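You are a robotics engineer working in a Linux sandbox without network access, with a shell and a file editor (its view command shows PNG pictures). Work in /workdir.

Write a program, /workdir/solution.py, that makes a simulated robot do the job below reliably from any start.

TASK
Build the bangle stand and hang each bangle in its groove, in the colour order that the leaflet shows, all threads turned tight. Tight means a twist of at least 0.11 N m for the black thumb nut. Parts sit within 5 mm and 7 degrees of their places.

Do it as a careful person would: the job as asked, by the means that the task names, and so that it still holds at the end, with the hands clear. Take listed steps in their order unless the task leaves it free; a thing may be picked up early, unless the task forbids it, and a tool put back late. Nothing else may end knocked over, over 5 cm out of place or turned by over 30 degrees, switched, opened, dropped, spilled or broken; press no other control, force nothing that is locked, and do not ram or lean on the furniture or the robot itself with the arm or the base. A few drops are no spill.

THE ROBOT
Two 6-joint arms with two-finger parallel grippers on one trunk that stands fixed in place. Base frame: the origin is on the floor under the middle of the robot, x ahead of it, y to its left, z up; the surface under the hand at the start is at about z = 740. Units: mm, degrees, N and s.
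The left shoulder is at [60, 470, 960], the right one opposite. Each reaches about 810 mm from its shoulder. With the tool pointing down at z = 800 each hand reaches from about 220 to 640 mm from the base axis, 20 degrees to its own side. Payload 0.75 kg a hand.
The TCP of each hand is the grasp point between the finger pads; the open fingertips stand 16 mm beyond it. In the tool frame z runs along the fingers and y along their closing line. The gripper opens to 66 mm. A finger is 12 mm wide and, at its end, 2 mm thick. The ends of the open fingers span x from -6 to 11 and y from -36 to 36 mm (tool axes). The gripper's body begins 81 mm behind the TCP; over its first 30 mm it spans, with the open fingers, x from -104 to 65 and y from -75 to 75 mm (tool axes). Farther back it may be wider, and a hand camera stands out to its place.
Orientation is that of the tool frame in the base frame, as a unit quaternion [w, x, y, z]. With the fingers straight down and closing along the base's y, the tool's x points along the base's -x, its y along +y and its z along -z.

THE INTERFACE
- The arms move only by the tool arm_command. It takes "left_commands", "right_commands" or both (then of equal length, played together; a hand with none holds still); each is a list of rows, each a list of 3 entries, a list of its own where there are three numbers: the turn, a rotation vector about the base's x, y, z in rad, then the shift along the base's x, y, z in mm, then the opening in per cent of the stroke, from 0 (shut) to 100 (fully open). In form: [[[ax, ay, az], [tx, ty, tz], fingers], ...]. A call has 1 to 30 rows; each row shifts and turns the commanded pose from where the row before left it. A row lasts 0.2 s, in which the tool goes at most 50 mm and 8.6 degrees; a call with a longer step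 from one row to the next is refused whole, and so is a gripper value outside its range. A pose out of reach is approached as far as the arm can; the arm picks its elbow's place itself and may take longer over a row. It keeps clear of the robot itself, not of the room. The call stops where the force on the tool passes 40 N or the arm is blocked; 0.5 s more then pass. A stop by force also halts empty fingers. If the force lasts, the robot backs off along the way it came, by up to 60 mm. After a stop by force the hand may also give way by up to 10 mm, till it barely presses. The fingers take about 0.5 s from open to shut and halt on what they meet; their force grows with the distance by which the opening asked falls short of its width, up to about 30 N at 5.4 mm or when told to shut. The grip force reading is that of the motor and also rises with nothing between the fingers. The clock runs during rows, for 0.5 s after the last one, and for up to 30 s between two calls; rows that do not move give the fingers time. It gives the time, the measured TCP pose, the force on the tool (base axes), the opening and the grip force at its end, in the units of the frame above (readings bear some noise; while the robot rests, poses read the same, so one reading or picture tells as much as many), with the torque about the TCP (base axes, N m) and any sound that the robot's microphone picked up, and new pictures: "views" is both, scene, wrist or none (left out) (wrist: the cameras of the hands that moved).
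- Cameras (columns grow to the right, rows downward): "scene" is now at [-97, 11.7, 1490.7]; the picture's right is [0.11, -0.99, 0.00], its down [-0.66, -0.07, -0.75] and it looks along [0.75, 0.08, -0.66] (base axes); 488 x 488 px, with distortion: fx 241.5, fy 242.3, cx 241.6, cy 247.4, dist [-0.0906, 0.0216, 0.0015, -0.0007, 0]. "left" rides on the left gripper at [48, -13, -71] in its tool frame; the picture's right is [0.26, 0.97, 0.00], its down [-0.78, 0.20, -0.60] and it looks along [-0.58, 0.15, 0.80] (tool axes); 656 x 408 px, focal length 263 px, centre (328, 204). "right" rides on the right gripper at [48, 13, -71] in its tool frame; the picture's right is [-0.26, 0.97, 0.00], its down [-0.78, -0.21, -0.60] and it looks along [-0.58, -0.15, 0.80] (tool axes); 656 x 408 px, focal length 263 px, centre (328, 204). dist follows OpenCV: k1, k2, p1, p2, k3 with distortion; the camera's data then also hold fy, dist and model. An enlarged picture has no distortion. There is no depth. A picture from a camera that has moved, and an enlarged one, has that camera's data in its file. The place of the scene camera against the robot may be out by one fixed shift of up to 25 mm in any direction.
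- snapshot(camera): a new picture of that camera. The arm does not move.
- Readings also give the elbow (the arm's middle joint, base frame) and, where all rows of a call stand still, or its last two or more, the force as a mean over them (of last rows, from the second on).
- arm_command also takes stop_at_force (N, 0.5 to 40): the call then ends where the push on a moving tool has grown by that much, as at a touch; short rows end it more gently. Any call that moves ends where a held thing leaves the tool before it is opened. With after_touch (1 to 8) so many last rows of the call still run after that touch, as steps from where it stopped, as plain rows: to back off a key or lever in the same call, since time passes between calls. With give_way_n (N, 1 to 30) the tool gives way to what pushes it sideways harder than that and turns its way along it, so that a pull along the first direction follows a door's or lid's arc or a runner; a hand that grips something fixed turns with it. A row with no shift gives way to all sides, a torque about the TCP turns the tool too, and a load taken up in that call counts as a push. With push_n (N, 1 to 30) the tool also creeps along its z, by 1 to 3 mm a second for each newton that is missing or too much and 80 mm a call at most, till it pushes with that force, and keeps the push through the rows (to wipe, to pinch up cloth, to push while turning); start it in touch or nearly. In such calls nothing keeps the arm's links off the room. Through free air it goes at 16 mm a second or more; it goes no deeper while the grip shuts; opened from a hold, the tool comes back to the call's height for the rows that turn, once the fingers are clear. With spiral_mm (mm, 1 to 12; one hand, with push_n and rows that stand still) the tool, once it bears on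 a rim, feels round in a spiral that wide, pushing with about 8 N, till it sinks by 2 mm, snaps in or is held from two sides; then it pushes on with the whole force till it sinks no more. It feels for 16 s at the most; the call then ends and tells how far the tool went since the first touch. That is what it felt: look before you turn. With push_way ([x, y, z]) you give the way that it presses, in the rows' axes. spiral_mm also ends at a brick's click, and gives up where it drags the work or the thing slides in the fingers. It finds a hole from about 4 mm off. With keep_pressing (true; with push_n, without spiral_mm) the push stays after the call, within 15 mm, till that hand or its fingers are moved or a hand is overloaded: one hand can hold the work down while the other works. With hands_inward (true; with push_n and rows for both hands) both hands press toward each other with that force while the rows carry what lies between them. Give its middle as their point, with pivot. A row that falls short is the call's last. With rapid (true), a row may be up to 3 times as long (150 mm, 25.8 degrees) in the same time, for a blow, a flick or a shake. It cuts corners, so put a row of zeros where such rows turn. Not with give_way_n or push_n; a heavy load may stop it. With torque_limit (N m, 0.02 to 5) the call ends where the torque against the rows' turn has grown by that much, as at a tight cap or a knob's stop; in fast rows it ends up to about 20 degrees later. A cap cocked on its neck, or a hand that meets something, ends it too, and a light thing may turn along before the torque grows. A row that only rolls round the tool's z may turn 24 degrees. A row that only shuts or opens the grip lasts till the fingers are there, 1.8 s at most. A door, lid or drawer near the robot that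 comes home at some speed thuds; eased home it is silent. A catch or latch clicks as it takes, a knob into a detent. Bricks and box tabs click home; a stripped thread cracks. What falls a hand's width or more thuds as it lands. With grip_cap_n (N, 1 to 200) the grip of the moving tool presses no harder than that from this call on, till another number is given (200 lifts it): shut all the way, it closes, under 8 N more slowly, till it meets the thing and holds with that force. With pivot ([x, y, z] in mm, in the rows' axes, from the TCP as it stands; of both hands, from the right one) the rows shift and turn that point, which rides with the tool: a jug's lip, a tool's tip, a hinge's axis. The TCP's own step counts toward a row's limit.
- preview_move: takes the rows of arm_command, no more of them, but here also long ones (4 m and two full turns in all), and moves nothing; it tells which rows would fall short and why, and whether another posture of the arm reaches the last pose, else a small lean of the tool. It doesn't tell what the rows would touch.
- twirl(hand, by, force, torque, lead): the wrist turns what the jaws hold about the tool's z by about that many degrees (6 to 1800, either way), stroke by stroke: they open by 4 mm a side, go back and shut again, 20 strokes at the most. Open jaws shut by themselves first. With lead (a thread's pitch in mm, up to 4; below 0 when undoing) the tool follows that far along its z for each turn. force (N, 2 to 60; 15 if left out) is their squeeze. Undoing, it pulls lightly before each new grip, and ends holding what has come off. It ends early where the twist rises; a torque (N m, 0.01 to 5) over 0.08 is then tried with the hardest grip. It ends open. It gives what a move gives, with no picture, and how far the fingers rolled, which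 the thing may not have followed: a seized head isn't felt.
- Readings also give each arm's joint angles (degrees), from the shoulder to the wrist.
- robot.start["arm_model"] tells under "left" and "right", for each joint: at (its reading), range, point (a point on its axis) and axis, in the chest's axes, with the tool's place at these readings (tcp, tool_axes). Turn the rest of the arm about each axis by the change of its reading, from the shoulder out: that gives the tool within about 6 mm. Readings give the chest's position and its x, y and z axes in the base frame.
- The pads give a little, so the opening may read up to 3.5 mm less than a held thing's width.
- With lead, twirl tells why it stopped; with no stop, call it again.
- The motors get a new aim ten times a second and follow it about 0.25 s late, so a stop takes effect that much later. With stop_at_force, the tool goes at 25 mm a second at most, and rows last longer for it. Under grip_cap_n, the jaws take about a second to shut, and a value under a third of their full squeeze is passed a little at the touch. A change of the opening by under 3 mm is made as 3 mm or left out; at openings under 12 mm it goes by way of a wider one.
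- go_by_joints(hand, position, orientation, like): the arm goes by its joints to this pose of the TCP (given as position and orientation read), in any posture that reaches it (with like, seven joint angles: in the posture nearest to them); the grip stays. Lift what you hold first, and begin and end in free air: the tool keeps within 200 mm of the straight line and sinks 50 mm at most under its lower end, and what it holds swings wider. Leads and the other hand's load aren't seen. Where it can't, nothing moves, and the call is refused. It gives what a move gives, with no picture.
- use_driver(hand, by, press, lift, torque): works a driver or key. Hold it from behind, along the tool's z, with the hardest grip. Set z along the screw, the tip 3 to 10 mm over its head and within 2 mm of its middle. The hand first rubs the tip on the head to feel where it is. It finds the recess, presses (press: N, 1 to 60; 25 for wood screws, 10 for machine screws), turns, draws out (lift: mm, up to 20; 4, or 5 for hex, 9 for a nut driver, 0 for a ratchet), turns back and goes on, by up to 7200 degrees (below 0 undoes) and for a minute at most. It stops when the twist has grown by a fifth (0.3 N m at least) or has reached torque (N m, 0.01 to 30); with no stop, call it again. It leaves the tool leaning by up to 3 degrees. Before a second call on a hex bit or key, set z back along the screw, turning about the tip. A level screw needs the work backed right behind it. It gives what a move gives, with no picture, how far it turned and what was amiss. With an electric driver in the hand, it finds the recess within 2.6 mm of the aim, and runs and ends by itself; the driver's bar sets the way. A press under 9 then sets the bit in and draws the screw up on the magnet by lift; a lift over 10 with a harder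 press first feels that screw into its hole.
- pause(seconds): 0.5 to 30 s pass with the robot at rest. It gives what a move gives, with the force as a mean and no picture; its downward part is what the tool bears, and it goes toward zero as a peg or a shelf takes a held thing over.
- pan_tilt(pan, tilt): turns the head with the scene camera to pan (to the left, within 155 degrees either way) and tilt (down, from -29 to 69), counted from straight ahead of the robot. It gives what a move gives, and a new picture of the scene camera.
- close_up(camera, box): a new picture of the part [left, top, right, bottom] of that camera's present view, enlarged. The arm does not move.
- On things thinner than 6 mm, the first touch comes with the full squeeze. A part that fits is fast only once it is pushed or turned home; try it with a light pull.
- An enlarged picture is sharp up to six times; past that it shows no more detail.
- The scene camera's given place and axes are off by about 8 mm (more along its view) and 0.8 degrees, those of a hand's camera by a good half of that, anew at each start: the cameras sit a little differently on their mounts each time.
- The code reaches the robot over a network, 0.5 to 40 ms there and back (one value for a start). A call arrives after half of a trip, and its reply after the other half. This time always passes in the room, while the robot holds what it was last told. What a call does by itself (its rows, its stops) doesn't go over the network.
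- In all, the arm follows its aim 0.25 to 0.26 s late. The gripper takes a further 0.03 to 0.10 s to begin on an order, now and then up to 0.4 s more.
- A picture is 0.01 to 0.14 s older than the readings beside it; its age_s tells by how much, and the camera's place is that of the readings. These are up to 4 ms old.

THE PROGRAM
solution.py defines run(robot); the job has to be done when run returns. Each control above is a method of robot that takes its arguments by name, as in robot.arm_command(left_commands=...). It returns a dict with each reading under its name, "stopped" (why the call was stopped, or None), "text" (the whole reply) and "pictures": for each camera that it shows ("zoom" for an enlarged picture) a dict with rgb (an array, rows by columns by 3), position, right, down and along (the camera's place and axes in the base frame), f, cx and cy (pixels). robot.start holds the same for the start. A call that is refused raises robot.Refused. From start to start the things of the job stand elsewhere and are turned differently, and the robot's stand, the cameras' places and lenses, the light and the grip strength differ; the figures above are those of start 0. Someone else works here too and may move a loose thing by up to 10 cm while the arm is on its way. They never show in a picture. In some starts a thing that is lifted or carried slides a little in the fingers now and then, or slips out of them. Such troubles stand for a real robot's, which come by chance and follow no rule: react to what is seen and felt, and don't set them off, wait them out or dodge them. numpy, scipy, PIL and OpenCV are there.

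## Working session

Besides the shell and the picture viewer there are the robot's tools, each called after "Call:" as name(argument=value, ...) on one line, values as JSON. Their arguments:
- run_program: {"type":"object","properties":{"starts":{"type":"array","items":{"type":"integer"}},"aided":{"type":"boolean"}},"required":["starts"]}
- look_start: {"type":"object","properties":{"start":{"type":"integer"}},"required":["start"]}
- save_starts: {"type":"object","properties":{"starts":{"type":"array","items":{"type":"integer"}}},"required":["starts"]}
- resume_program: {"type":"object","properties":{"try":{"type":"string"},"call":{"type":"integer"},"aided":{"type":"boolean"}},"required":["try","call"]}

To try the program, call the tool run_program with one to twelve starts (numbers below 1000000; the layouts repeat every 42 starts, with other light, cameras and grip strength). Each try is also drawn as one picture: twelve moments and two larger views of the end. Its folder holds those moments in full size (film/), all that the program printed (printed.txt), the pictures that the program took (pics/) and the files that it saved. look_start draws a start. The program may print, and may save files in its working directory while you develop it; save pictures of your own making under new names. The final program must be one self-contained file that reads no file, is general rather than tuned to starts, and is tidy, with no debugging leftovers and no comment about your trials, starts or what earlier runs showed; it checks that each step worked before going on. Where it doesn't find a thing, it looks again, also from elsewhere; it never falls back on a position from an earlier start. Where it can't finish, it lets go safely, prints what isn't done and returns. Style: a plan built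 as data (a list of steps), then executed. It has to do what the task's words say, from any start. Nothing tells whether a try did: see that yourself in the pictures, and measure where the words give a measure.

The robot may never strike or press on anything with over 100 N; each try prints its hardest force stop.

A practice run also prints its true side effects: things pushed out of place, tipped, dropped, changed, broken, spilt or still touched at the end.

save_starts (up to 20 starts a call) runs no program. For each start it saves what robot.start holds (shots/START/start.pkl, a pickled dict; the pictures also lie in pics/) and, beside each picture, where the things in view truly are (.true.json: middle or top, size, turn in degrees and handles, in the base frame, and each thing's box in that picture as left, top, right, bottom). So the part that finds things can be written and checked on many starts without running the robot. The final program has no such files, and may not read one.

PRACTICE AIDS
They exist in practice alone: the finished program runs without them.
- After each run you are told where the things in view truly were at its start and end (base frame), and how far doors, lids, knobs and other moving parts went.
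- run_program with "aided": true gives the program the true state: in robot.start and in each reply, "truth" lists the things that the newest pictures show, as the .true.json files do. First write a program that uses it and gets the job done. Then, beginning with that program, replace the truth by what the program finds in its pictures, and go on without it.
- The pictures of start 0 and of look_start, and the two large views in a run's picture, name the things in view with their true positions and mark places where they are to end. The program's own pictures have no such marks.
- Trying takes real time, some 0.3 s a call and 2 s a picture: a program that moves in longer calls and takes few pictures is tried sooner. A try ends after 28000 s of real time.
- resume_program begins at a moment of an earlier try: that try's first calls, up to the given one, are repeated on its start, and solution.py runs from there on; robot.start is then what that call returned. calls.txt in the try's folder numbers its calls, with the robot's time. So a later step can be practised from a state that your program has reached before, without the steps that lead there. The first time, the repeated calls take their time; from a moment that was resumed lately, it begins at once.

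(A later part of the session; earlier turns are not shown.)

View /workdir/runs/029_start88/film.png

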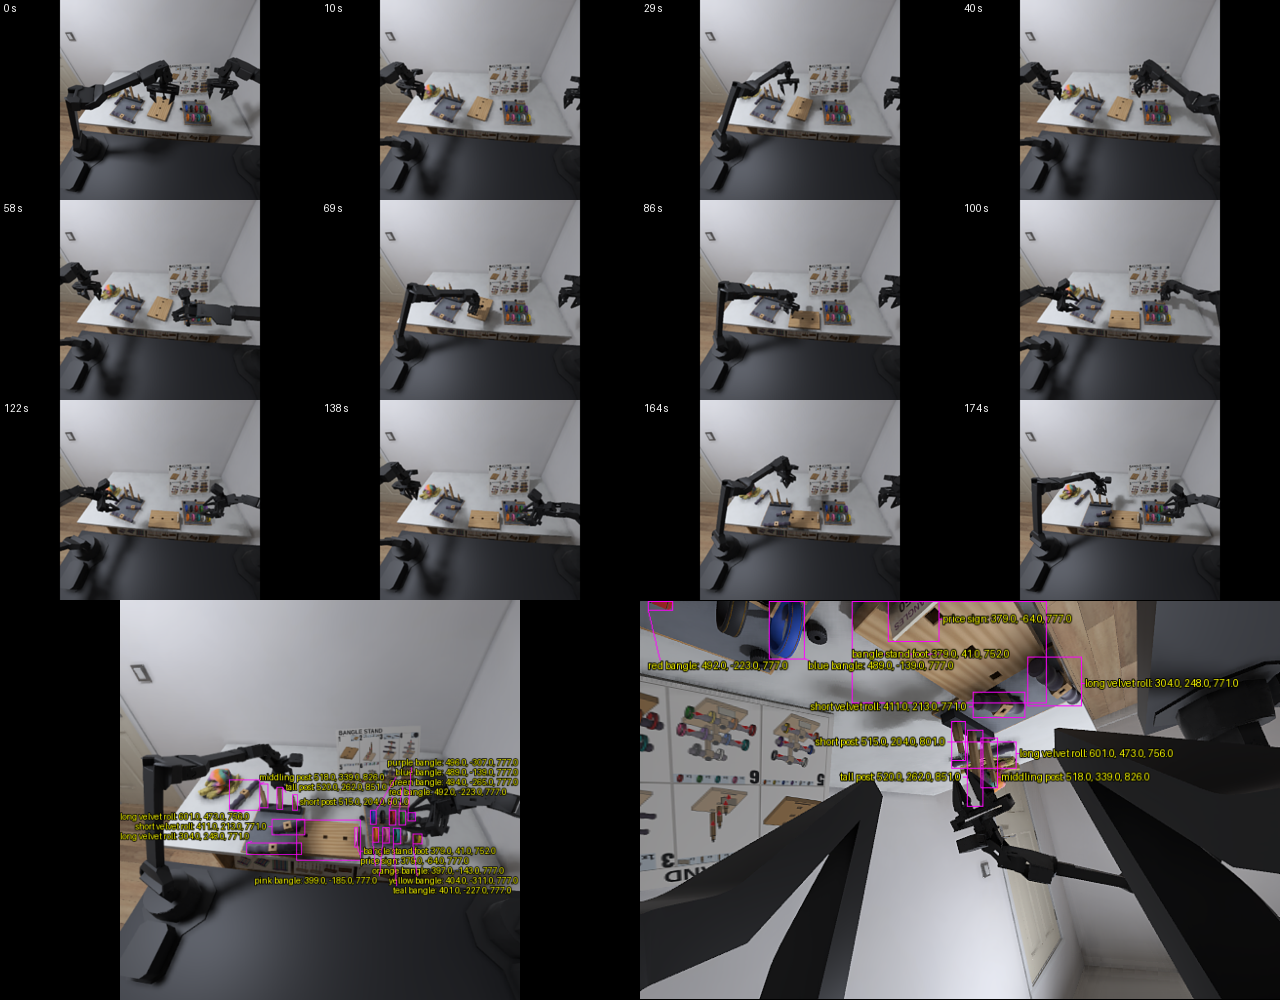

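```bash
cd /workdir; wc -l src/*.py; ls runs | tail -12; cat /tmp/pp.sh; cat src/10_geometry.py src/40_parts.py
```

```text
   129 src/10_geometry.py
    68 src/20_kinematics.py
   200 src/25_solids.py
   356 src/30_vision.py
   216 src/40_parts.py
   288 src/50_robot.py
   149 src/55_planning.py
   125 src/57_sliding.py
   291 src/60_bench.py
   458 src/70_skills.py
    48 src/80_plan.py
  2328 total
026_start43
026_start44
026_start45
027_start0
028_start46
028_start48
028_start51
028_start84
029_start126
029_start88
029_start90
029_start93
#!/bin/bash
# pp run from to
sed -n "/^== $2 /,/^== $3 /p" /workdir/runs/$1/printed.txt | sed -e 's/ res \[\[.*\], \[\([^]]*\)\]\]$/ res..[\1]/' -e 's/, /,/g' -e 's/^ *//' | cut -c1-170 | awk '/ identify /{printf "%s ", $NF; next}{print}'
"""Builds the bangle stand and hangs the bangles, by sight, with two soft arms."""

from collections import namedtuple
from contextlib import suppress
from functools import cached_property, lru_cache
from itertools import combinations, islice, product

import cv2
import numpy as np
from scipy import ndimage
from scipy.linalg import block_diag
from scipy.optimize import linear_sum_assignment
from scipy.spatial.transform import Rotation

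# ---------------------------------------------------------------- geometry

EX, EY, EZ = np.eye(3)
IDENTITY = np.eye(4)
rad, deg, norm = np.radians, np.degrees, np.linalg.norm


class Trouble(Exception):
    """A step did not work out."""


def rot(vector):
    return Rotation.from_rotvec(vector).as_matrix()


def rotvec(matrix):
    return Rotation.from_matrix(matrix[:3, :3]).as_rotvec()


def frame(turn=None, place=None):
    out = IDENTITY.copy()
    if turn is not None:
        out[:3, :3] = turn
    if place is not None:
        out[:3, 3] = place
    return out


def spin(axis, angle):
    """The matrix that turns about a coordinate axis (0, 1 or 2)."""
    out, i, j = IDENTITY[:3, :3].copy(), (axis + 1) % 3, (axis + 2) % 3
    out[i, i] = out[j, j] = np.cos(angle)
    out[j, i] = np.sin(angle)
    out[i, j] = -out[j, i]
    return out


def shift(x=0.0, y=0.0, z=0.0):
    return frame(None, [x, y, z])


def turned(x=0.0, y=0.0, z=0.0):
    return frame(spin(2, rad(z)) @ spin(1, rad(y)) @ spin(0, rad(x)))


def level(place, yaw=0.0):
    return frame(spin(2, rad(yaw)), place)


def tool_pose(place, yaw=0.0, tilt=0.0):
    """Fingers down, camera facing yaw, the fingers then swung that way by tilt."""
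    return frame(spin(2, rad(yaw)) @ spin(1, np.pi - rad(tilt)), place)


def inv(pose):
    return frame(pose[:3, :3].T, -pose[:3, :3].T @ pose[:3, 3])


def put(pose, points):
    return np.asarray(points, float) @ pose[:3, :3].T + pose[:3, 3]


def unit(vectors):
    vectors = np.asarray(vectors, float)
    return vectors / np.maximum(norm(vectors, axis=-1, keepdims=True), 1e-12)


def yaw_of(vector):
    return deg(np.arctan2(vector[1], vector[0]))


def heading(yaw):
    return np.array([np.cos(rad(yaw)), np.sin(rad(yaw)), 0.0])


def wrap(angle):
    return (angle + 180) % 360 - 180


def angle_between(a, b):
    return deg(np.arccos(np.clip(unit(a) @ unit(b), -1, 1)))


def turn_about(point, vector):
    turn = rot(vector)
    return frame(turn, point - turn @ point)


def twist(motion, point):
    """A rigid motion as its rotation vector and the shift of one point."""
    return np.r_[rotvec(motion), put(motion, point) - point]


def apart(a, b):
    """How far two poses are from each other, in mm and in degrees."""
    return norm(a[:3, 3] - b[:3, 3]), deg(norm(rotvec(a @ inv(b))))


def near(a, b, distance, angle):
    return (np.less(apart(a, b), (distance, angle))).all()


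def blend(a, b, share):
    return frame(rot(share * rotvec(b @ inv(a))) @ a[:3, :3], a[:3, 3] + share * (b[:3, 3] - a[:3, 3]))


def spread(turn, move, axes=IDENTITY):
    """The covariance of a twist, from deviations in degrees and mm along the axes of a frame."""
    deviations = np.r_[rad(np.broadcast_to(turn, 3)), np.broadcast_to(move, 3)]
    root = np.kron(np.eye(2), axes[:3, :3]) * deviations
    return root @ root.T


def first(item):
    return item[0]


# ------------------------------------------------------------------- parts

TABLE, TRAY_FLOOR, FOOT_TOP, WALL_Y = 740.0, 748.0, 764.0, -610.0
FINGERTIP, PAD_X = 16.0, 2.7


def hsv(colour):
    return np.moveaxis(cv2.cvtColor(colour.astype(np.float32), cv2.COLOR_RGB2HSV), -1, 0)


def paint(hue, width, least, most=1.01, darkest=30):
    """The test for a colour: its hue within a width, and its saturation within bounds."""
    def material(colour):
        own, saturation, value = hsv(colour)
        return (np.abs(wrap(own - hue)) < width) & (saturation > least) & (saturation < most) & (value > darkest)
    return material


def is_black(colour):
    return colour.max(-1) < 80


def is_dark(colour):
    return colour.max(-1) < 125


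def is_white(colour):
    return (colour.min(-1) > 100) & (colour.min(-1) > 0.9 * colour.max(-1))


def is_steel(colour):
    return colour[..., 0] - colour[..., 2] < 0.14 * colour.max(-1)


is_wood, is_velvet = paint(31, 17, 0.22, 0.68), paint(262, 26, 0.09, 0.32)
is_cream = paint(45, 32, 0.04, 0.26, 75)
BANGLE_PAINT = {"red": paint(1, 11, 0.45), "orange": paint(24, 11, 0.66), "yellow": paint(49, 11, 0.62),
                "green": paint(115, 28, 0.33), "teal": paint(179, 20, 0.33), "blue": paint(224, 18, 0.38),
                "purple": paint(275, 22, 0.35), "pink": paint(333, 15, 0.25), "white": is_white, "black": is_black}


def finger(side, width, reach):
    """The last stretch of a finger, in the tool's frame."""
    inner = side * width / 2
    return Block((-2.35 - 0.32 * reach, 7.75 + 0.2 * reach, inner + side * 0.083 * reach,
                  inner + side * (1.6 + 0.435 * reach), FINGERTIP - reach),
                 (-2.35, 7.75, inner, inner + side * 1.6, FINGERTIP), reach / 16, open_ends=[0])


@lru_cache(maxsize=None)
def fingers(width):
    roots = [Block((-24, 28, side * (width / 2 + 4), side * (width / 2 + 28), -81),
                   (-18, 25, side * (width / 2 + 3), side * (width / 2 + 22), -24)) for side in (-1, 1)]
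    return Shape(Skin([finger(side, width, 56) for side in (-1, 1)] + roots, is_black))


# The rest of a hand: the fingers' rail, the wrist, the motor and the camera.
PALM = {hand: Shape(Skin([box(36, 152, -88, -62), box(68, 50, -200, -85, x=-4), box(71, 44, -128, -86, x=-70.5),
                          box(51, 28, -86, -60, x=40.5, y=13 * side)], is_black)) for hand, side in SIDE.items()}
ARM_LINK = Shape(Skin([Tube(32, -20, 300, step=8)], is_black))

# Fixtures. A tray's frame is the middle of its floor, x away from the robot.
TRAY_HALF = np.array([130.5, 110.5])
TRAY = Shape(hull=[box(*2 * TRAY_HALF, -8, 0)])
POST_HOLDER = Shape(Skin([box(32, 190, 0, 24, x=102)], is_black))
POST_SLOTS = [shift(102, y, 2) for y in (-68, 0, 68)]
RACK = Shape(hull=[box(40, 200, 0, 16, x=x) for x in (11, -81)])
RACK_SLOTS = [shift(x, y, 29) for x in (11, -81) for y in range(-84, 85, 42)]
SIGN_HOLDER = Shape(Skin([box(22, 82, 0, 12, x=102, y=-62)], is_wood, WOOD_HUE))
SIGN_SLOTS = [shift(102, -62, 2)]
LEAFLET = Shape(hull=[Block((0, 150, -220, 220, 0), (76, 78, -220, 220, 297))])

# The foot's frame: the middle of its top face, x from the sign's slot toward the tall post's hole.
HOLE_X = {"short": -64.0, "middling": 16.0, "tall": 96.0}
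SLOT_X, HOLE_DEPTH, SLOT_DEPTH = -105.0, 18.0, 9.0
FOOT_HALF = np.array([120.0, 80.0])
FOOT_LIPS = np.vstack([hole_lips([x, 0, -1.2], 16.4) for x in HOLE_X.values()])
FOOT = Shape(Skin([box(*2 * FOOT_HALF, -21, 0, 4.0)], is_wood, WOOD_HUE, lambda eye: FOOT_LIPS))

POST_LENGTH = {"short": 102.0, "middling": 152.0, "tall": 202.0}
TENON, STUD, HUB, THREAD = 30.0, 14.0, 32.0, 6.0
ROLL_HALF = {"long": 105.0, "short": 67.0}
INNER, OUTER = 43.0, 81.0
HUB_LIPS = np.vstack([hole_lips([0, 0, side * 14.8], 10.4, 2.0) for side in (1, -1)])
BANGLE_RADIUS, BANGLE_BORE, GROOVE_RADIUS = 29.75, 25.0, 12.5

# What there is to know of a kind of part. lift is how far it has to rise out of its holder. gates are the heights
# over its place at which it enters something, and stop is the one at which pushing ends. flip turns it into the
# other pose that looks most like its own. A round part has an axis.
Kind = namedtuple("Kind", "shape grasps symmetries rests lift gates stop flip axis", defaults=((), 0.0, None, None))

# A grasp: the tool's pose in the part's frame once it is held, what the gripper then reads, how wide it opens
# around the part, and a lean that the tool may have while taking it.
Grasp = namedtuple("Grasp", "cost pose width opening lean", defaults=(IDENTITY,))


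def pinch(point, yaw, tilt, depth):
    """The tool's pose whose fingertips reach this deep past a point."""
    return tool_pose(point, yaw, tilt) @ shift(-PAD_X, 0, depth - FINGERTIP)


def rest(height, period, step, **turns):
    return shift(z=height) @ turned(**turns), np.arange(0, period, step)


def post_kind(length):
    """The frame is the middle of the lower end. Above the shoulder come the tenon and the stud."""
    shoulder = length - STUD - TENON
    shape = Shape(Skin([box(16, 16, 0, shoulder), box(10, 10, shoulder, shoulder + TENON - 1.2, 2.0)], is_wood, WOOD_HUE),
                  Skin([Tube(3, length - STUD, length - 0.8, step=1.0, rims=())], is_steel, -WOOD_HUE))
    grasps = [Grasp(0, pinch([0, 0, shoulder - 10], 0, tilt, 5), 15.0, 30) for tilt in range(-70, 71, 10)]
    return Kind(shape, grasps, [turned(z=yaw) for yaw in range(0, 360, 90)],
                [rest(0, 90, 15), rest(8, 360, 5, x=90)], 40, [HOLE_DEPTH])


def roll_kind(half):
    """The frame is the middle of the hub, y along the roll and z along the hub's hole."""
    bounds = [HUB / 2] + [y + side * 11 for y in (INNER, OUTER) if y < half for side in (-1, 1)] + [half]
    velvet = [Tube(GROOVE_RADIUS if i % 2 else 15, *sorted([side * start, side * end]), axis=1, rims=[side] * (end == half))
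              for i, (start, end) in enumerate(zip(bounds, bounds[1:])) for side in (-1, 1)]
    hub = box(HUB, HUB, -HUB / 2, HUB / 2, 2.0)
    shape = Shape(Skin([hub], is_wood, WOOD_HUE, lambda eye: HUB_LIPS[HUB_LIPS[:, 2] * unit(eye)[2] > 6]),
                  Skin(velvet, is_velvet), hull=[hub, Tube(15, -half, half, axis=1)])
    grasps = [Grasp(0, pinch([0, 0, 3], 90, tilt, 6), 31.2, 46) for tilt in range(-50, 51, 5)]
    return Kind(shape, grasps, [turned(y=over, z=yaw) for over in (0, 180) for yaw in (0, 180)],
                [rest(HUB / 2, 180, 5)], 55, [TENON + STUD, TENON], flip=turned(y=90))


def nut_kind():
    """The frame is the middle of the knurled head, z away from the collar."""
    shape = Shape(Skin([Tube(10.8, -5, 5, step=1.5), Tube(7.5, -9, -5, step=1.5)], is_black, DARK_HUE))
    grasps = [Grasp(cost, pinch([0, 0, 0], 0, tilt, 4), 20.4, opening)
              for tilt in range(-140, 141, 10) for cost, opening in ((0, 33), (1.5, 27))]
    return Kind(shape, grasps, [turned(z=yaw) for yaw in range(0, 360, 12)],
                [rest(9, 1, 1), rest(10.8, 360, 15, x=90)], 45, [STUD - 2], THREAD,
                shift(z=-2) @ turned(x=180) @ shift(z=2), EZ)


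def sign_kind():
    """The frame is the middle of the lower edge, with the print toward -x."""
    grasps = [Grasp((lean / 8) ** 2, pinch([0, 0, 39], yaw, tilt, 5), 3.0, 22,
                    turn_about([0, 0, FINGERTIP - 5], rad(lean) * EX))
              for yaw in (-90, 90) for tilt in range(-45, 46, 15) for lean in range(-24, 25, 4)]
    return Kind(Shape(Skin([box(4, 66, 0, 44, 2.0)], is_cream, stroke=2.5)), grasps, [IDENTITY],
                [rest(0, 180, 6), rest(2, 180, 6, y=90)], 30, [SLOT_DEPTH])


def bangle_kind(material):
    """The frame is the middle of the ring, y along its axis. It is held by its faces, or lying flat by its wall."""
    wall = (BANGLE_RADIUS + BANGLE_BORE) / 2
    grasps = [Grasp(0, pinch([0, 0, wall], 0, 0, 4.5), 11.2, 25)]
    grasps += [Grasp(2, turned(x=90) @ pinch([0, wall, 2], 0, tilt, 3), 4.0, 18) for tilt in (-50, -40, 40, 50)]
    ring = Tube(BANGLE_RADIUS, -6, 6, BANGLE_BORE, axis=1)
    return Kind(Shape(Skin([ring], material, DARK_HUE if material is is_black else None)), grasps,
                [turned(y=roll) @ turned(z=yaw) for roll in range(0, 360, 8) for yaw in (0, 180)],
                [rest(BANGLE_RADIUS, 180, 10), rest(6, 1, 1, x=90)], 45, axis=EY)


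def foot_kind():
    """It is too heavy to carry about. It is slid, pinched between an end face and the nearest hole."""
    grasps = [Grasp(cost + (tilt / 40) ** 2, pinch([x, 0, 0], yaw, tilt, 7 - abs(tilt) / 20), width, width + 13)
              for x, width, cost in ((-96.1, 46.8, 0), (112.1, 14.8, 0.5))
              for yaw in (-90, 90) for tilt in range(-30, 31, 15)]
    return Kind(FOOT, grasps, [IDENTITY], [], 0)


def likest(kind, pose, wanted):
    """Of the poses in which a part looks as it does in this one, the nearest to the one wanted."""
    pose = max((pose @ symmetry for symmetry in kind.symmetries), key=lambda twin: (twin * wanted)[:3, :3].sum())
    return pose if kind.axis is None else pose @ frame(rot(kind.axis * (kind.axis @ rotvec(inv(pose) @ wanted))))


KINDS = {"foot": foot_kind(), "sign": sign_kind(), "nut": nut_kind(),
         **{f"{size} post": post_kind(length) for size, length in POST_LENGTH.items()},
         **{f"{size} roll": roll_kind(half) for size, half in ROLL_HALF.items()},
         **{f"{colour} bangle": bangle_kind(material) for colour, material in BANGLE_PAINT.items()}}

# The leaflet. Each tier has a post, a roll, and bangles in the grooves from the viewer's left to right.
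GROOVES = (OUTER, INNER, -INNER, -OUTER)
TIERS = {"low": ("short", "long", ("red", "orange", "yellow", "green")),
         "middle": ("middling", "long", ("teal", "blue", "purple", "pink")),
         "top": ("tall", "short", (None, "white", "black", None))}

# A place takes a kind of part, at an offset from the part in another place.
Place = namedtuple("Place", "part parent offset")
PLACES = {
    "sign": Place("sign", "foot", shift(SLOT_X, 0, -SLOT_DEPTH)),
    **{f"{post} post": Place(f"{post} post", "foot", shift(HOLE_X[post], 0, -HOLE_DEPTH))
       for post, _, _ in TIERS.values()},
    **{f"{tier} roll": Place(f"{roll} roll", f"{post} post", shift(z=POST_LENGTH[post] - STUD - TENON + HUB / 2))
       for tier, (post, roll, _) in TIERS.items()},
    **{f"{tier} nut": Place("nut", f"{post} post", shift(z=POST_LENGTH[post] - 3))
       for tier, (post, _, _) in TIERS.items()},
    **{f"{colour} bangle": Place(f"{colour} bangle", f"{tier} roll", shift(0, y, GROOVE_RADIUS - BANGLE_BORE))
       for distance in (INNER, OUTER) for tier, (_, _, colours) in TIERS.items()
       for colour, y in zip(colours, GROOVES) if colour and abs(y) == distance},
}
HOVER = 20.0     # how far a part waits before the place where it goes in or on


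def on_foot(name):
    """The pose of a place in the foot's frame."""
    return IDENTITY if name == "foot" else on_foot(PLACES[name].parent) @ PLACES[name].offset


def way_in(name):
    """In a place's own frame, where the part's way ends while it is held, and where that way begins."""
    place = PLACES[name]
    kind = KINDS[place.part]
    if kind.gates:
        return kind.stop * EZ, (kind.gates[0] + HOVER) * EZ
    groove, end = place.offset[1, 3], KINDS[PLACES[place.parent].part].shape.corners[:, 1].max()
    centred = (BANGLE_BORE - GROOVE_RADIUS + 1.5) * EZ
    return centred, centred + (np.sign(groove) * (end + HOVER + 2) - groove) * EY
```

```bash
cd /workdir; cat src/30_vision.py
```

```text
# ------------------------------------------------------------------ vision

EXACT = spread(1e-3, 1e-2)
WOOD_HUE, DARK_HUE = np.array([1.0, 0.0, -1.0]), np.full(3, -0.5)


def camera_pose(picture):
    u, _, vt = np.linalg.svd(np.array([picture["right"], picture["down"], picture["along"]]).T)
    return frame(u @ vt, picture["position"])


def white_point(rgb):
    pixels = rgb[::4, ::4].reshape(-1, 3).astype(float)
    light = pixels.mean(1)
    plain = (light > 90) & (pixels.max(1) < 250) & (np.ptp(pixels, axis=1) < 0.25 * light)
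    return np.median(pixels[plain] / light[plain, None], axis=0) if plain.sum() > 100 else np.ones(3)


def sample(image, pixels):
    grid = pixels.reshape(pixels.shape[0], -1, 2).astype(np.float32)
    out = cv2.remap(image, grid[..., 0], grid[..., 1], cv2.INTER_LINEAR, borderMode=cv2.BORDER_REPLICATE)
    return out.reshape(pixels.shape[:-1] + image.shape[2:])


def plane_points(pose, half, step):
    """A grid on the x-y plane of a frame, with its rows along y."""
    x, y = np.meshgrid(*(np.arange(-int(h / step), int(h / step) + 1) * step for h in np.broadcast_to(half, 2)))
    return put(pose, np.stack([x, y, 0 * x], -1))


class View:
    """A picture without distortion, white balanced. slack is the covariance of its camera's pose."""

    def __init__(self, picture, pose, white):
        self.pose, self.f, self.slack = pose, picture["f"], EXACT
        self.centre = np.array([picture["cx"], picture["cy"]]) - 0.5
        self.image = cv2.GaussianBlur((picture["rgb"] / white).astype(np.float32), (0, 0), 0.7)
        self.size = np.array(self.image.shape[1::-1])
        self.blind, self.cleaned = np.zeros(self.image.shape[:2], np.uint8), {0: self.image}

    @property
    def eye(self):
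        return self.pose[:3, 3]

    def without_print(self, radius):
        """The picture with thin dark strokes wiped out."""
        if radius not in self.cleaned:
            self.cleaned[radius] = cv2.morphologyEx(self.image, cv2.MORPH_CLOSE, np.ones((2 * radius + 1,) * 2))
        return self.cleaned[radius]

    def depth(self, points):
        return (np.asarray(points) - self.eye) @ self.pose[:3, 2]

    def project(self, points):
        local = put(inv(self.pose), points)
        return self.centre + self.f * local[..., :2] / np.maximum(local[..., 2:], 1e-3)

    def rays(self, pixels):
        flat = (np.asarray(pixels, float) - self.centre) / self.f
        return np.concatenate([flat, np.ones(flat.shape[:-1] + (1,))], -1) @ self.pose[:3, :3].T

    def onto(self, points, height):
        """Where the lines of sight through these points cross a level plane."""
        rays = points - self.eye
        return self.eye + rays * (height - self.eye[2]) / np.minimum(rays[..., 2:], -1)

    def shows(self, pixels, margin=3):
        inside = ((pixels >= margin) & (pixels <= self.size - 1 - margin)).all(-1)
        index = np.clip(np.round(pixels), 0, self.size - 1).astype(int)
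        return inside & (self.blind[index[..., 1], index[..., 0]] == 0)

    def cover(self, shape, pose, grow):
        """Mark as blind what a shape hides."""
        ray = put(pose, shape.middle) - self.eye
        span = np.arcsin(min(1.0, shape.radius / norm(ray))) + np.arctan(norm(self.size) / 2 / self.f)
        if angle_between(ray, self.rays(self.size / 2)) > deg(span) + 5:
            return
        columns, rows = np.meshgrid(np.arange(1.5, self.size[0], 4), np.arange(1.5, self.size[1], 4))
        ends = put(inv(pose), self.eye + 3000 * self.rays(np.stack([columns, rows], -1)))
        hidden = shape.hides(ends, put(inv(pose), self.eye), grow).astype(np.uint8)
        self.blind |= cv2.resize(hidden, tuple(self.size), interpolation=cv2.INTER_NEAREST)

    def plan(self, pose, half, step):
        """The picture as it falls on the x-y plane of a frame, and where it is valid."""
        pixels = self.project(plane_points(pose, half, step))
        return sample(self.image, pixels), self.shows(pixels)

    def overlaps(self, shape, pose, other, place):
        """Whether two shapes may overlap in this view."""
        rays = [put(pose, shape.middle) - self.eye, put(place, other.middle) - self.eye]
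        spans = [np.arcsin(min(1.0, body.radius / norm(ray))) for body, ray in zip((shape, other), rays)]
        return angle_between(*rays) < deg(sum(spans))


def edge_peaks(view, skin, points, along, outward, kind, reach):
    """For each model edge point, the picture edge found along its normal within reach pixels."""
    pixel = view.project(points)
    tangent = unit(view.project(points + 0.1 * along) - pixel)
    normal = tangent[:, ::-1] * [-1, 1]
    normal *= np.where(((view.project(points + 0.1 * outward) - pixel) * normal).sum(1) < 0, -1, 1)[:, None]
    step = 0.5 if reach <= 6 else 1.0
    offsets = np.arange(-reach - 4, reach + 4.01, step)
    grid = (pixel[:, None, None] + offsets[None, :, None, None] * normal[:, None, None]
            + np.array([-1.5, 0, 1.5])[None, None, :, None] * tangent[:, None, None])
    colour = sample(view.without_print(round(skin.stroke * view.f / view.depth(points[0]) / 2)), grid).mean(2)

    def beside(values, pixels):
        return np.roll(values, -int(pixels / step), axis=1)

    drop = beside(colour, -1) - beside(colour, 1)
    inner, outer, matter = beside(colour, -3), beside(colour, 3), skin.material(colour)
    own, other = beside(matter, -3), beside(matter, 3)
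    if skin.hue is None:
        outline, differs = 0.5 * norm(drop, axis=-1), ~other | (norm(outer - inner, axis=-1) > 30)
    else:
        outline, differs = drop @ skin.hue, outer @ skin.hue < inner @ skin.hue - 0.4 * np.abs(inner @ skin.hue)
    kind = kind[:, None]
    strength = np.choose(kind, [outline, 0.5 * np.abs(drop.mean(-1)), 0.5 * drop.mean(-1)])
    creased = (own | other) & (np.abs(offsets) < 3) if skin.hue is None else own & other
    fits = np.choose(kind, [own & differs, creased, own & (outer.mean(-1) < 0.75 * inner.mean(-1))])
    peak = (strength >= beside(strength, step)) & (strength > beside(strength, -step)) & (strength > 3)
    score = np.where(peak & fits & (np.abs(offsets) <= reach),
                     np.minimum(strength, 25) * np.exp(-0.5 * (offsets / reach) ** 2), 0)
    row, best = np.arange(len(points)), score.argmax(1)
    before, here, after = (strength[row, best + i] for i in (-1, 0, 1))
    fine = np.clip(0.5 * (before - after) / np.minimum(before - 2 * here + after, -1e-6), -1, 1)
    found = pixel + (offsets[best] + step * fine)[:, None] * normal
    return found, normal, (score[row, best] > 0) & view.shows(found)


def visible_edges(shape, skin, pose, view, others, margin):
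    rows = shape.edges(skin, put(inv(pose), view.eye))
    points = put(pose, rows[:, :3])
    keep = (view.depth(points) > 20) & view.shows(view.project(points), -margin)
    rows, points = rows[keep], points[keep]
    keep, sight = np.ones(len(rows), bool), unit(points - view.eye)
    for other, place in others:
        if view.overlaps(shape, pose, other, place):
            back = inv(place)
            keep &= ~other.hides(put(back, points - 2 * sight), put(back, view.eye), 0.7)
            if other.skins and other.skins[0].material is skin.material:
                for solid in other.skins[0].solids:
                    before = solid.hides(put(back, points), put(back, points + 600 * sight))
                    rows[before & (rows[:, 9] == OUTLINE), 9] = CREASE
    return rows[keep]


class Guess:
    """A shape at a supposed pose. doubt is the covariance of its twist about a point.

    After a match, share tells how much of its visible outline was found, and count at how many edge points.
    """

    def __init__(self, shape, pose, doubt, about=None):
        self.shape, self.start, self.doubt, self.motion = shape, pose, doubt, IDENTITY
        self.about = pose[:3, 3] if about is None else about
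        self.share, self.count, self.info = 0.0, 0, None

    @property
    def pose(self):
        return self.motion @ self.start

    def fit(self, views, others=(), reaches=(12, 6, 3, 2)):
        match([self], views, others, reaches)
        return self


def best_fit(guesses, enough):
    """The first guess that has this share of its outline, else the one with most edge points."""
    tried = []
    for guess in guesses:
        if guess.share >= enough:
            return guess
        tried.append(guess)
    return max(tried, key=lambda guess: guess.count)


def traces(guesses, view, drift, others, reach):
    """The picture edges near those of the guessed shapes; reach is in units of at least a pixel and half a mm."""
    for number, guess in enumerate(guesses):
        pose = drift @ guess.pose
        grain = np.clip(view.f / max(view.depth(put(pose, guess.shape.middle)), 50) / 2, 1, 3)
        pixels = max(3, round(reach * grain))
        around = [(shape, drift @ place)
                  for shape, place in list(others) + [(g.shape, g.pose) for g in guesses if g is not guess]]
        for skin in guess.shape.skins:
            rows = visible_edges(guess.shape, skin, pose, view, around, pixels - 6)
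            if len(rows):
                turn, kind = pose[:3, :3].T, rows[:, 9].astype(int)
                found, normal, good = edge_peaks(view, skin, put(pose, rows[:, :3]), rows[:, 3:6] @ turn,
                                                 rows[:, 6:9] @ turn, kind, pixels)
                yield number, rows[good, :3], kind[good], found[good], normal[good] / grain, (kind == OUTLINE).sum()


def match(guesses, views, others=(), reaches=(12, 6, 3, 2)):
    """Move the guesses, and the views within their slack, till the shapes' edges lie on those in the pictures.

    others are (shape, pose) pairs that may be in the way. Returns, for each view, the motion that takes true
    places to where that view shows them.
    """
    drifts = [Guess(None, IDENTITY, view.slack, guesses[0].about) for view in views]
    unknowns = guesses + drifts
    prior = block_diag(*[np.linalg.inv(unknown.doubt) for unknown in unknowns])
    for reach in reaches:
        seen = [(index, view, trace) for index, (view, drift) in enumerate(zip(views, drifts), len(guesses))
                for trace in traces(guesses, view, drift.motion, others, reach)]
        for step in range(5):
            scale, tally = max(0.5, 0.5 * reach * 0.6 ** step), np.zeros((len(guesses), 3), int)
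            centres = [put(unknown.motion, unknown.about) for unknown in unknowns]
            info = np.zeros_like(prior)
            push = -prior @ np.concatenate([twist(unknown.motion, unknown.about) for unknown in unknowns])
            for index, view, (number, points, kind, found, normal, outlines) in seen:
                points = put(unknowns[index].motion @ guesses[number].pose, points)
                local = put(inv(view.pose), points)
                miss = ((found - view.project(points)) * normal).sum(1)
                slope = np.c_[normal, -(normal * local[:, :2]).sum(1) / local[:, 2]] * view.f / local[:, 2:]
                slope = slope @ view.pose[:3, :3].T
                slope = np.hstack([np.c_[np.cross(points - centres[i], slope), slope] for i in (number, index)])
                weight = np.where(kind == LIP, 0.3, 1) / (1 + (miss / scale) ** 2) ** 2 / max(1, scale) ** 2
                used = np.r_[6 * number:6 * number + 6, 6 * index:6 * index + 6]
                info[np.ix_(used, used)] += slope.T @ (slope * weight[:, None])
                push[used] += slope.T @ (weight * miss)
                close = np.abs(miss) < 1.5
                tally[number] += close.sum(), (close & (kind == OUTLINE)).sum(), outlines
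            changes = np.linalg.solve(info + prior, push).reshape(-1, 6)
            for unknown, centre, change in zip(unknowns, centres, changes):
                unknown.motion = frame(None, change[3:]) @ turn_about(centre, change[:3]) @ unknown.motion
    for number, (guess, (count, hits, outlines)) in enumerate(zip(guesses, tally)):
        guess.count, guess.share = count, hits / max(outlines, 1)
        guess.info = info[6 * number:6 * number + 6, 6 * number:6 * number + 6]
    return [drift.motion for drift in drifts]


def slide_onto(shape, pose, view, reach):
    """The pose swung about the camera so that the shape covers most of its material, within reach pixels."""
    shrink, skin = max(1.0, reach / 20), shape.skins[0]
    size = (view.size / shrink).astype(int)
    mask = mask_of(skin.solids, pose, lambda points: view.project(points) / shrink, size)
    template = 2.0 * mask - cv2.dilate(mask, np.ones((11, 11), np.uint8))
    score = np.where(skin.material(view.image), 1.0, np.where(view.image.mean(-1) > 60, -1.0, 0)) * (view.blind == 0)
    pad = int(reach / shrink)
    score = np.pad(cv2.resize(score, tuple(size), interpolation=cv2.INTER_AREA), pad)
    fits = cv2.matchTemplate(score.astype(np.float32), template.astype(np.float32), cv2.TM_CCORR)
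    fits *= 1 - 0.03 * (np.mgrid[-1:1:fits.shape[0] * 1j, -1:1:fits.shape[1] * 1j] ** 2).sum(0)
    moved = (np.array(cv2.minMaxLoc(fits)[3]) - pad) * shrink
    middle = np.argwhere(mask).mean(0)[::-1] * shrink if mask.any() else view.centre
    return turn_about(view.eye, np.cross(unit(view.rays(middle)), unit(view.rays(middle + moved)))) @ pose


def evidence(view, skin, others, distance):
    """A map of a skin's material: 1 where it shows, 0 where it does not, between where known things may hide it."""
    shown, hidden = skin.material(view.image) & (view.blind == 0), view.blind > 0
    if skin.hue is DARK_HUE:
        grey, size = view.image.mean(-1), int(min(36 * view.f / distance, 250))
        shown &= grey < 0.48 * cv2.blur(cv2.morphologyEx(grey, cv2.MORPH_CLOSE, np.ones((size, size))), (size, size))
    for shape, pose in others:
        if shape.skins and view.depth(put(pose, shape.corners)).min() > 20:
            hidden |= mask_of(shape.solids, pose, view.project, view.size) > 0
            for theirs in shape.skins:
                if theirs.material is skin.material:
                    shown &= cv2.dilate(mask_of(theirs.solids, pose, view.project, view.size), np.ones((5, 5))) == 0
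    return np.where(shown, 1.0, 0.4 * hidden).astype(np.float32)


def templates(shape, pose, view, centre, step):
    """For each skin, its picture on the level plane through centre, less a band around the whole shape."""
    half = int(np.abs(view.onto(put(pose, shape.corners), centre[2]) - centre).max().clip(0, 300) / step) + 7
    masks = [mask_of(skin.solids, pose, lambda points: (view.onto(points, centre[2]) - centre)[:, :2] / step + half,
                     [2 * half + 1] * 2) for skin in shape.skins]
    whole = np.bitwise_or.reduce(masks)
    band = cv2.dilate(whole, cv2.getStructuringElement(cv2.MORPH_ELLIPSE, (9, 9))) - whole
    insides = [mask * (np.sum(masks, axis=0) == 1) for mask in masks]
    areas = np.array([max(inside.sum(), 1) for inside in insides], float)
    return [(np.sqrt(area) / np.sqrt(areas).sum() * (inside / area - band / max(band.sum(), 1))).astype(np.float32)
            for inside, area in zip(insides, areas)]


def likeness(view, shape, poses, others=()):
    """For each pose, how much more of the shape's materials shows inside its outline than around it."""
    maps, scores = [evidence(view, skin, others, view.depth(poses[0][:3, 3])) for skin in shape.skins], []
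    for pose in poses:
        centre = put(pose, shape.middle)
        patterns = templates(shape, pose, view, centre, 1.0)
        pixels = view.project(plane_points(level(centre), len(patterns[0]) // 2, 1.0))
        scores.append(sum((sample(image, pixels) * pattern).sum() for image, pattern in zip(maps, patterns)))
    return np.array(scores)


def hollowness(view, shape, pose):
    """Above zero if the picture is dark where the shape has a hole, and below if it is not."""
    marks = shape.skins[0].marks
    lips = marks(put(inv(pose), view.eye))[:, :3] if marks else []
    if not len(lips):
        return 0.0
    middle = lips.mean(0)
    inside, around = (np.median(sample(view.image, view.project(put(pose, middle + size * (lips - middle)))))
                      for size in (0.5, 2.0))
    return 0.75 - min(inside / max(around, 1), 1)


def search(view, shape, rests, centre, reach, others=(), count=3):
    """Where a shape may lie on the level through centre and within reach of it: (likeness, pose), best first.

    A rest is a way to lie, as a pose over the support and the turns about the vertical that are worth trying.
    """
    maps = [evidence(view, skin, others, norm(centre - view.eye)) for skin in shape.skins]
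    step, peaks = float(np.clip(shape.radius / 20, 1, 2.5)), []
    for rest, yaws in rests:
        middle = put(rest, shape.middle)
        tiles = int(reach * np.ptp(put(rest, shape.corners)[:, 2]) / (9 * norm(centre - view.eye))) + 1
        half = reach / tiles
        border = int(1.5 * shape.radius / step) + 8
        for x, y in product(np.linspace(half - reach, reach - half, tiles), repeat=2):
            spot = centre + [x, y, middle[2]]
            points = plane_points(level(spot), half + border * step, step)
            pixels, inner = view.project(points), np.s_[border:-border, border:-border]
            plans = [np.where(view.shows(pixels, 0), sample(image, pixels), np.float32(0.4)) for image in maps]
            if max(plan.max() for plan in plans) < 0.9:
                continue
            poses = [level(spot, yaw) @ shift(*-middle) @ rest for yaw in yaws]
            scores = np.array([sum(cv2.filter2D(plan, -1, pattern)[inner] for plan, pattern
                                   in zip(plans, templates(shape, pose, view, spot, step))) for pose in poses])
            best = scores.max(0)
            for row, column in np.argwhere((best > 0.2) & (best == cv2.dilate(best, np.ones((15, 15))))):
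                pose = shift(*points[inner][row, column] - spot) @ poses[scores[:, row, column].argmax()]
                peaks.append((float(best[row, column]), pose))
    return sorted(peaks, key=first, reverse=True)[:count]


def find_rectangle(view, material, half, inner, outer, around, reach, step, yaws):
    """How well and where a level rectangle fits near a pose; its material reaches inner mm in from its sides."""
    size = int((norm(half) + outer) / step) + 1
    points = plane_points(around, np.add(reach, size * step), step)
    pixels, best = view.project(points), (-np.inf, None)
    shown = (material(sample(view.image, pixels)) & view.shows(pixels)).astype(np.float32)
    for yaw in yaws:
        beyond = (np.abs(plane_points(turned(z=-yaw), size * step + 0.1, step)[..., :2]) - half).max(-1)
        inside = (beyond < 0) & (beyond >= -inner)
        band = (beyond < outer) & (beyond >= -inner - outer) & ~inside
        template = (inside / inside.sum() - band / band.sum()).astype(np.float32)
        _, score, _, (column, row) = cv2.minMaxLoc(cv2.matchTemplate(shown, template, cv2.TM_CCORR))
        best = max(best, (score, level(points[row + size, column + size], yaw_of(around[:3, 0]) + yaw)), key=first)
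    return best


def find_line(view, around, half, yaws, response):
    """The frame, turned about a pose, along whose y axis a response of the picture is strongest, and that strength."""
    best = (-np.inf, None)
    for yaw in yaws:
        pose = around @ turned(z=yaw)
        colour, valid = view.plan(pose, half, 2.0)
        strength = np.median(response(colour.mean(-1)) * valid, axis=0)[5:-5]
        best = max(best, (strength.max(), pose @ shift(x=2.0 * strength.argmax() + 10 - half[0])), key=first)
    return best
```

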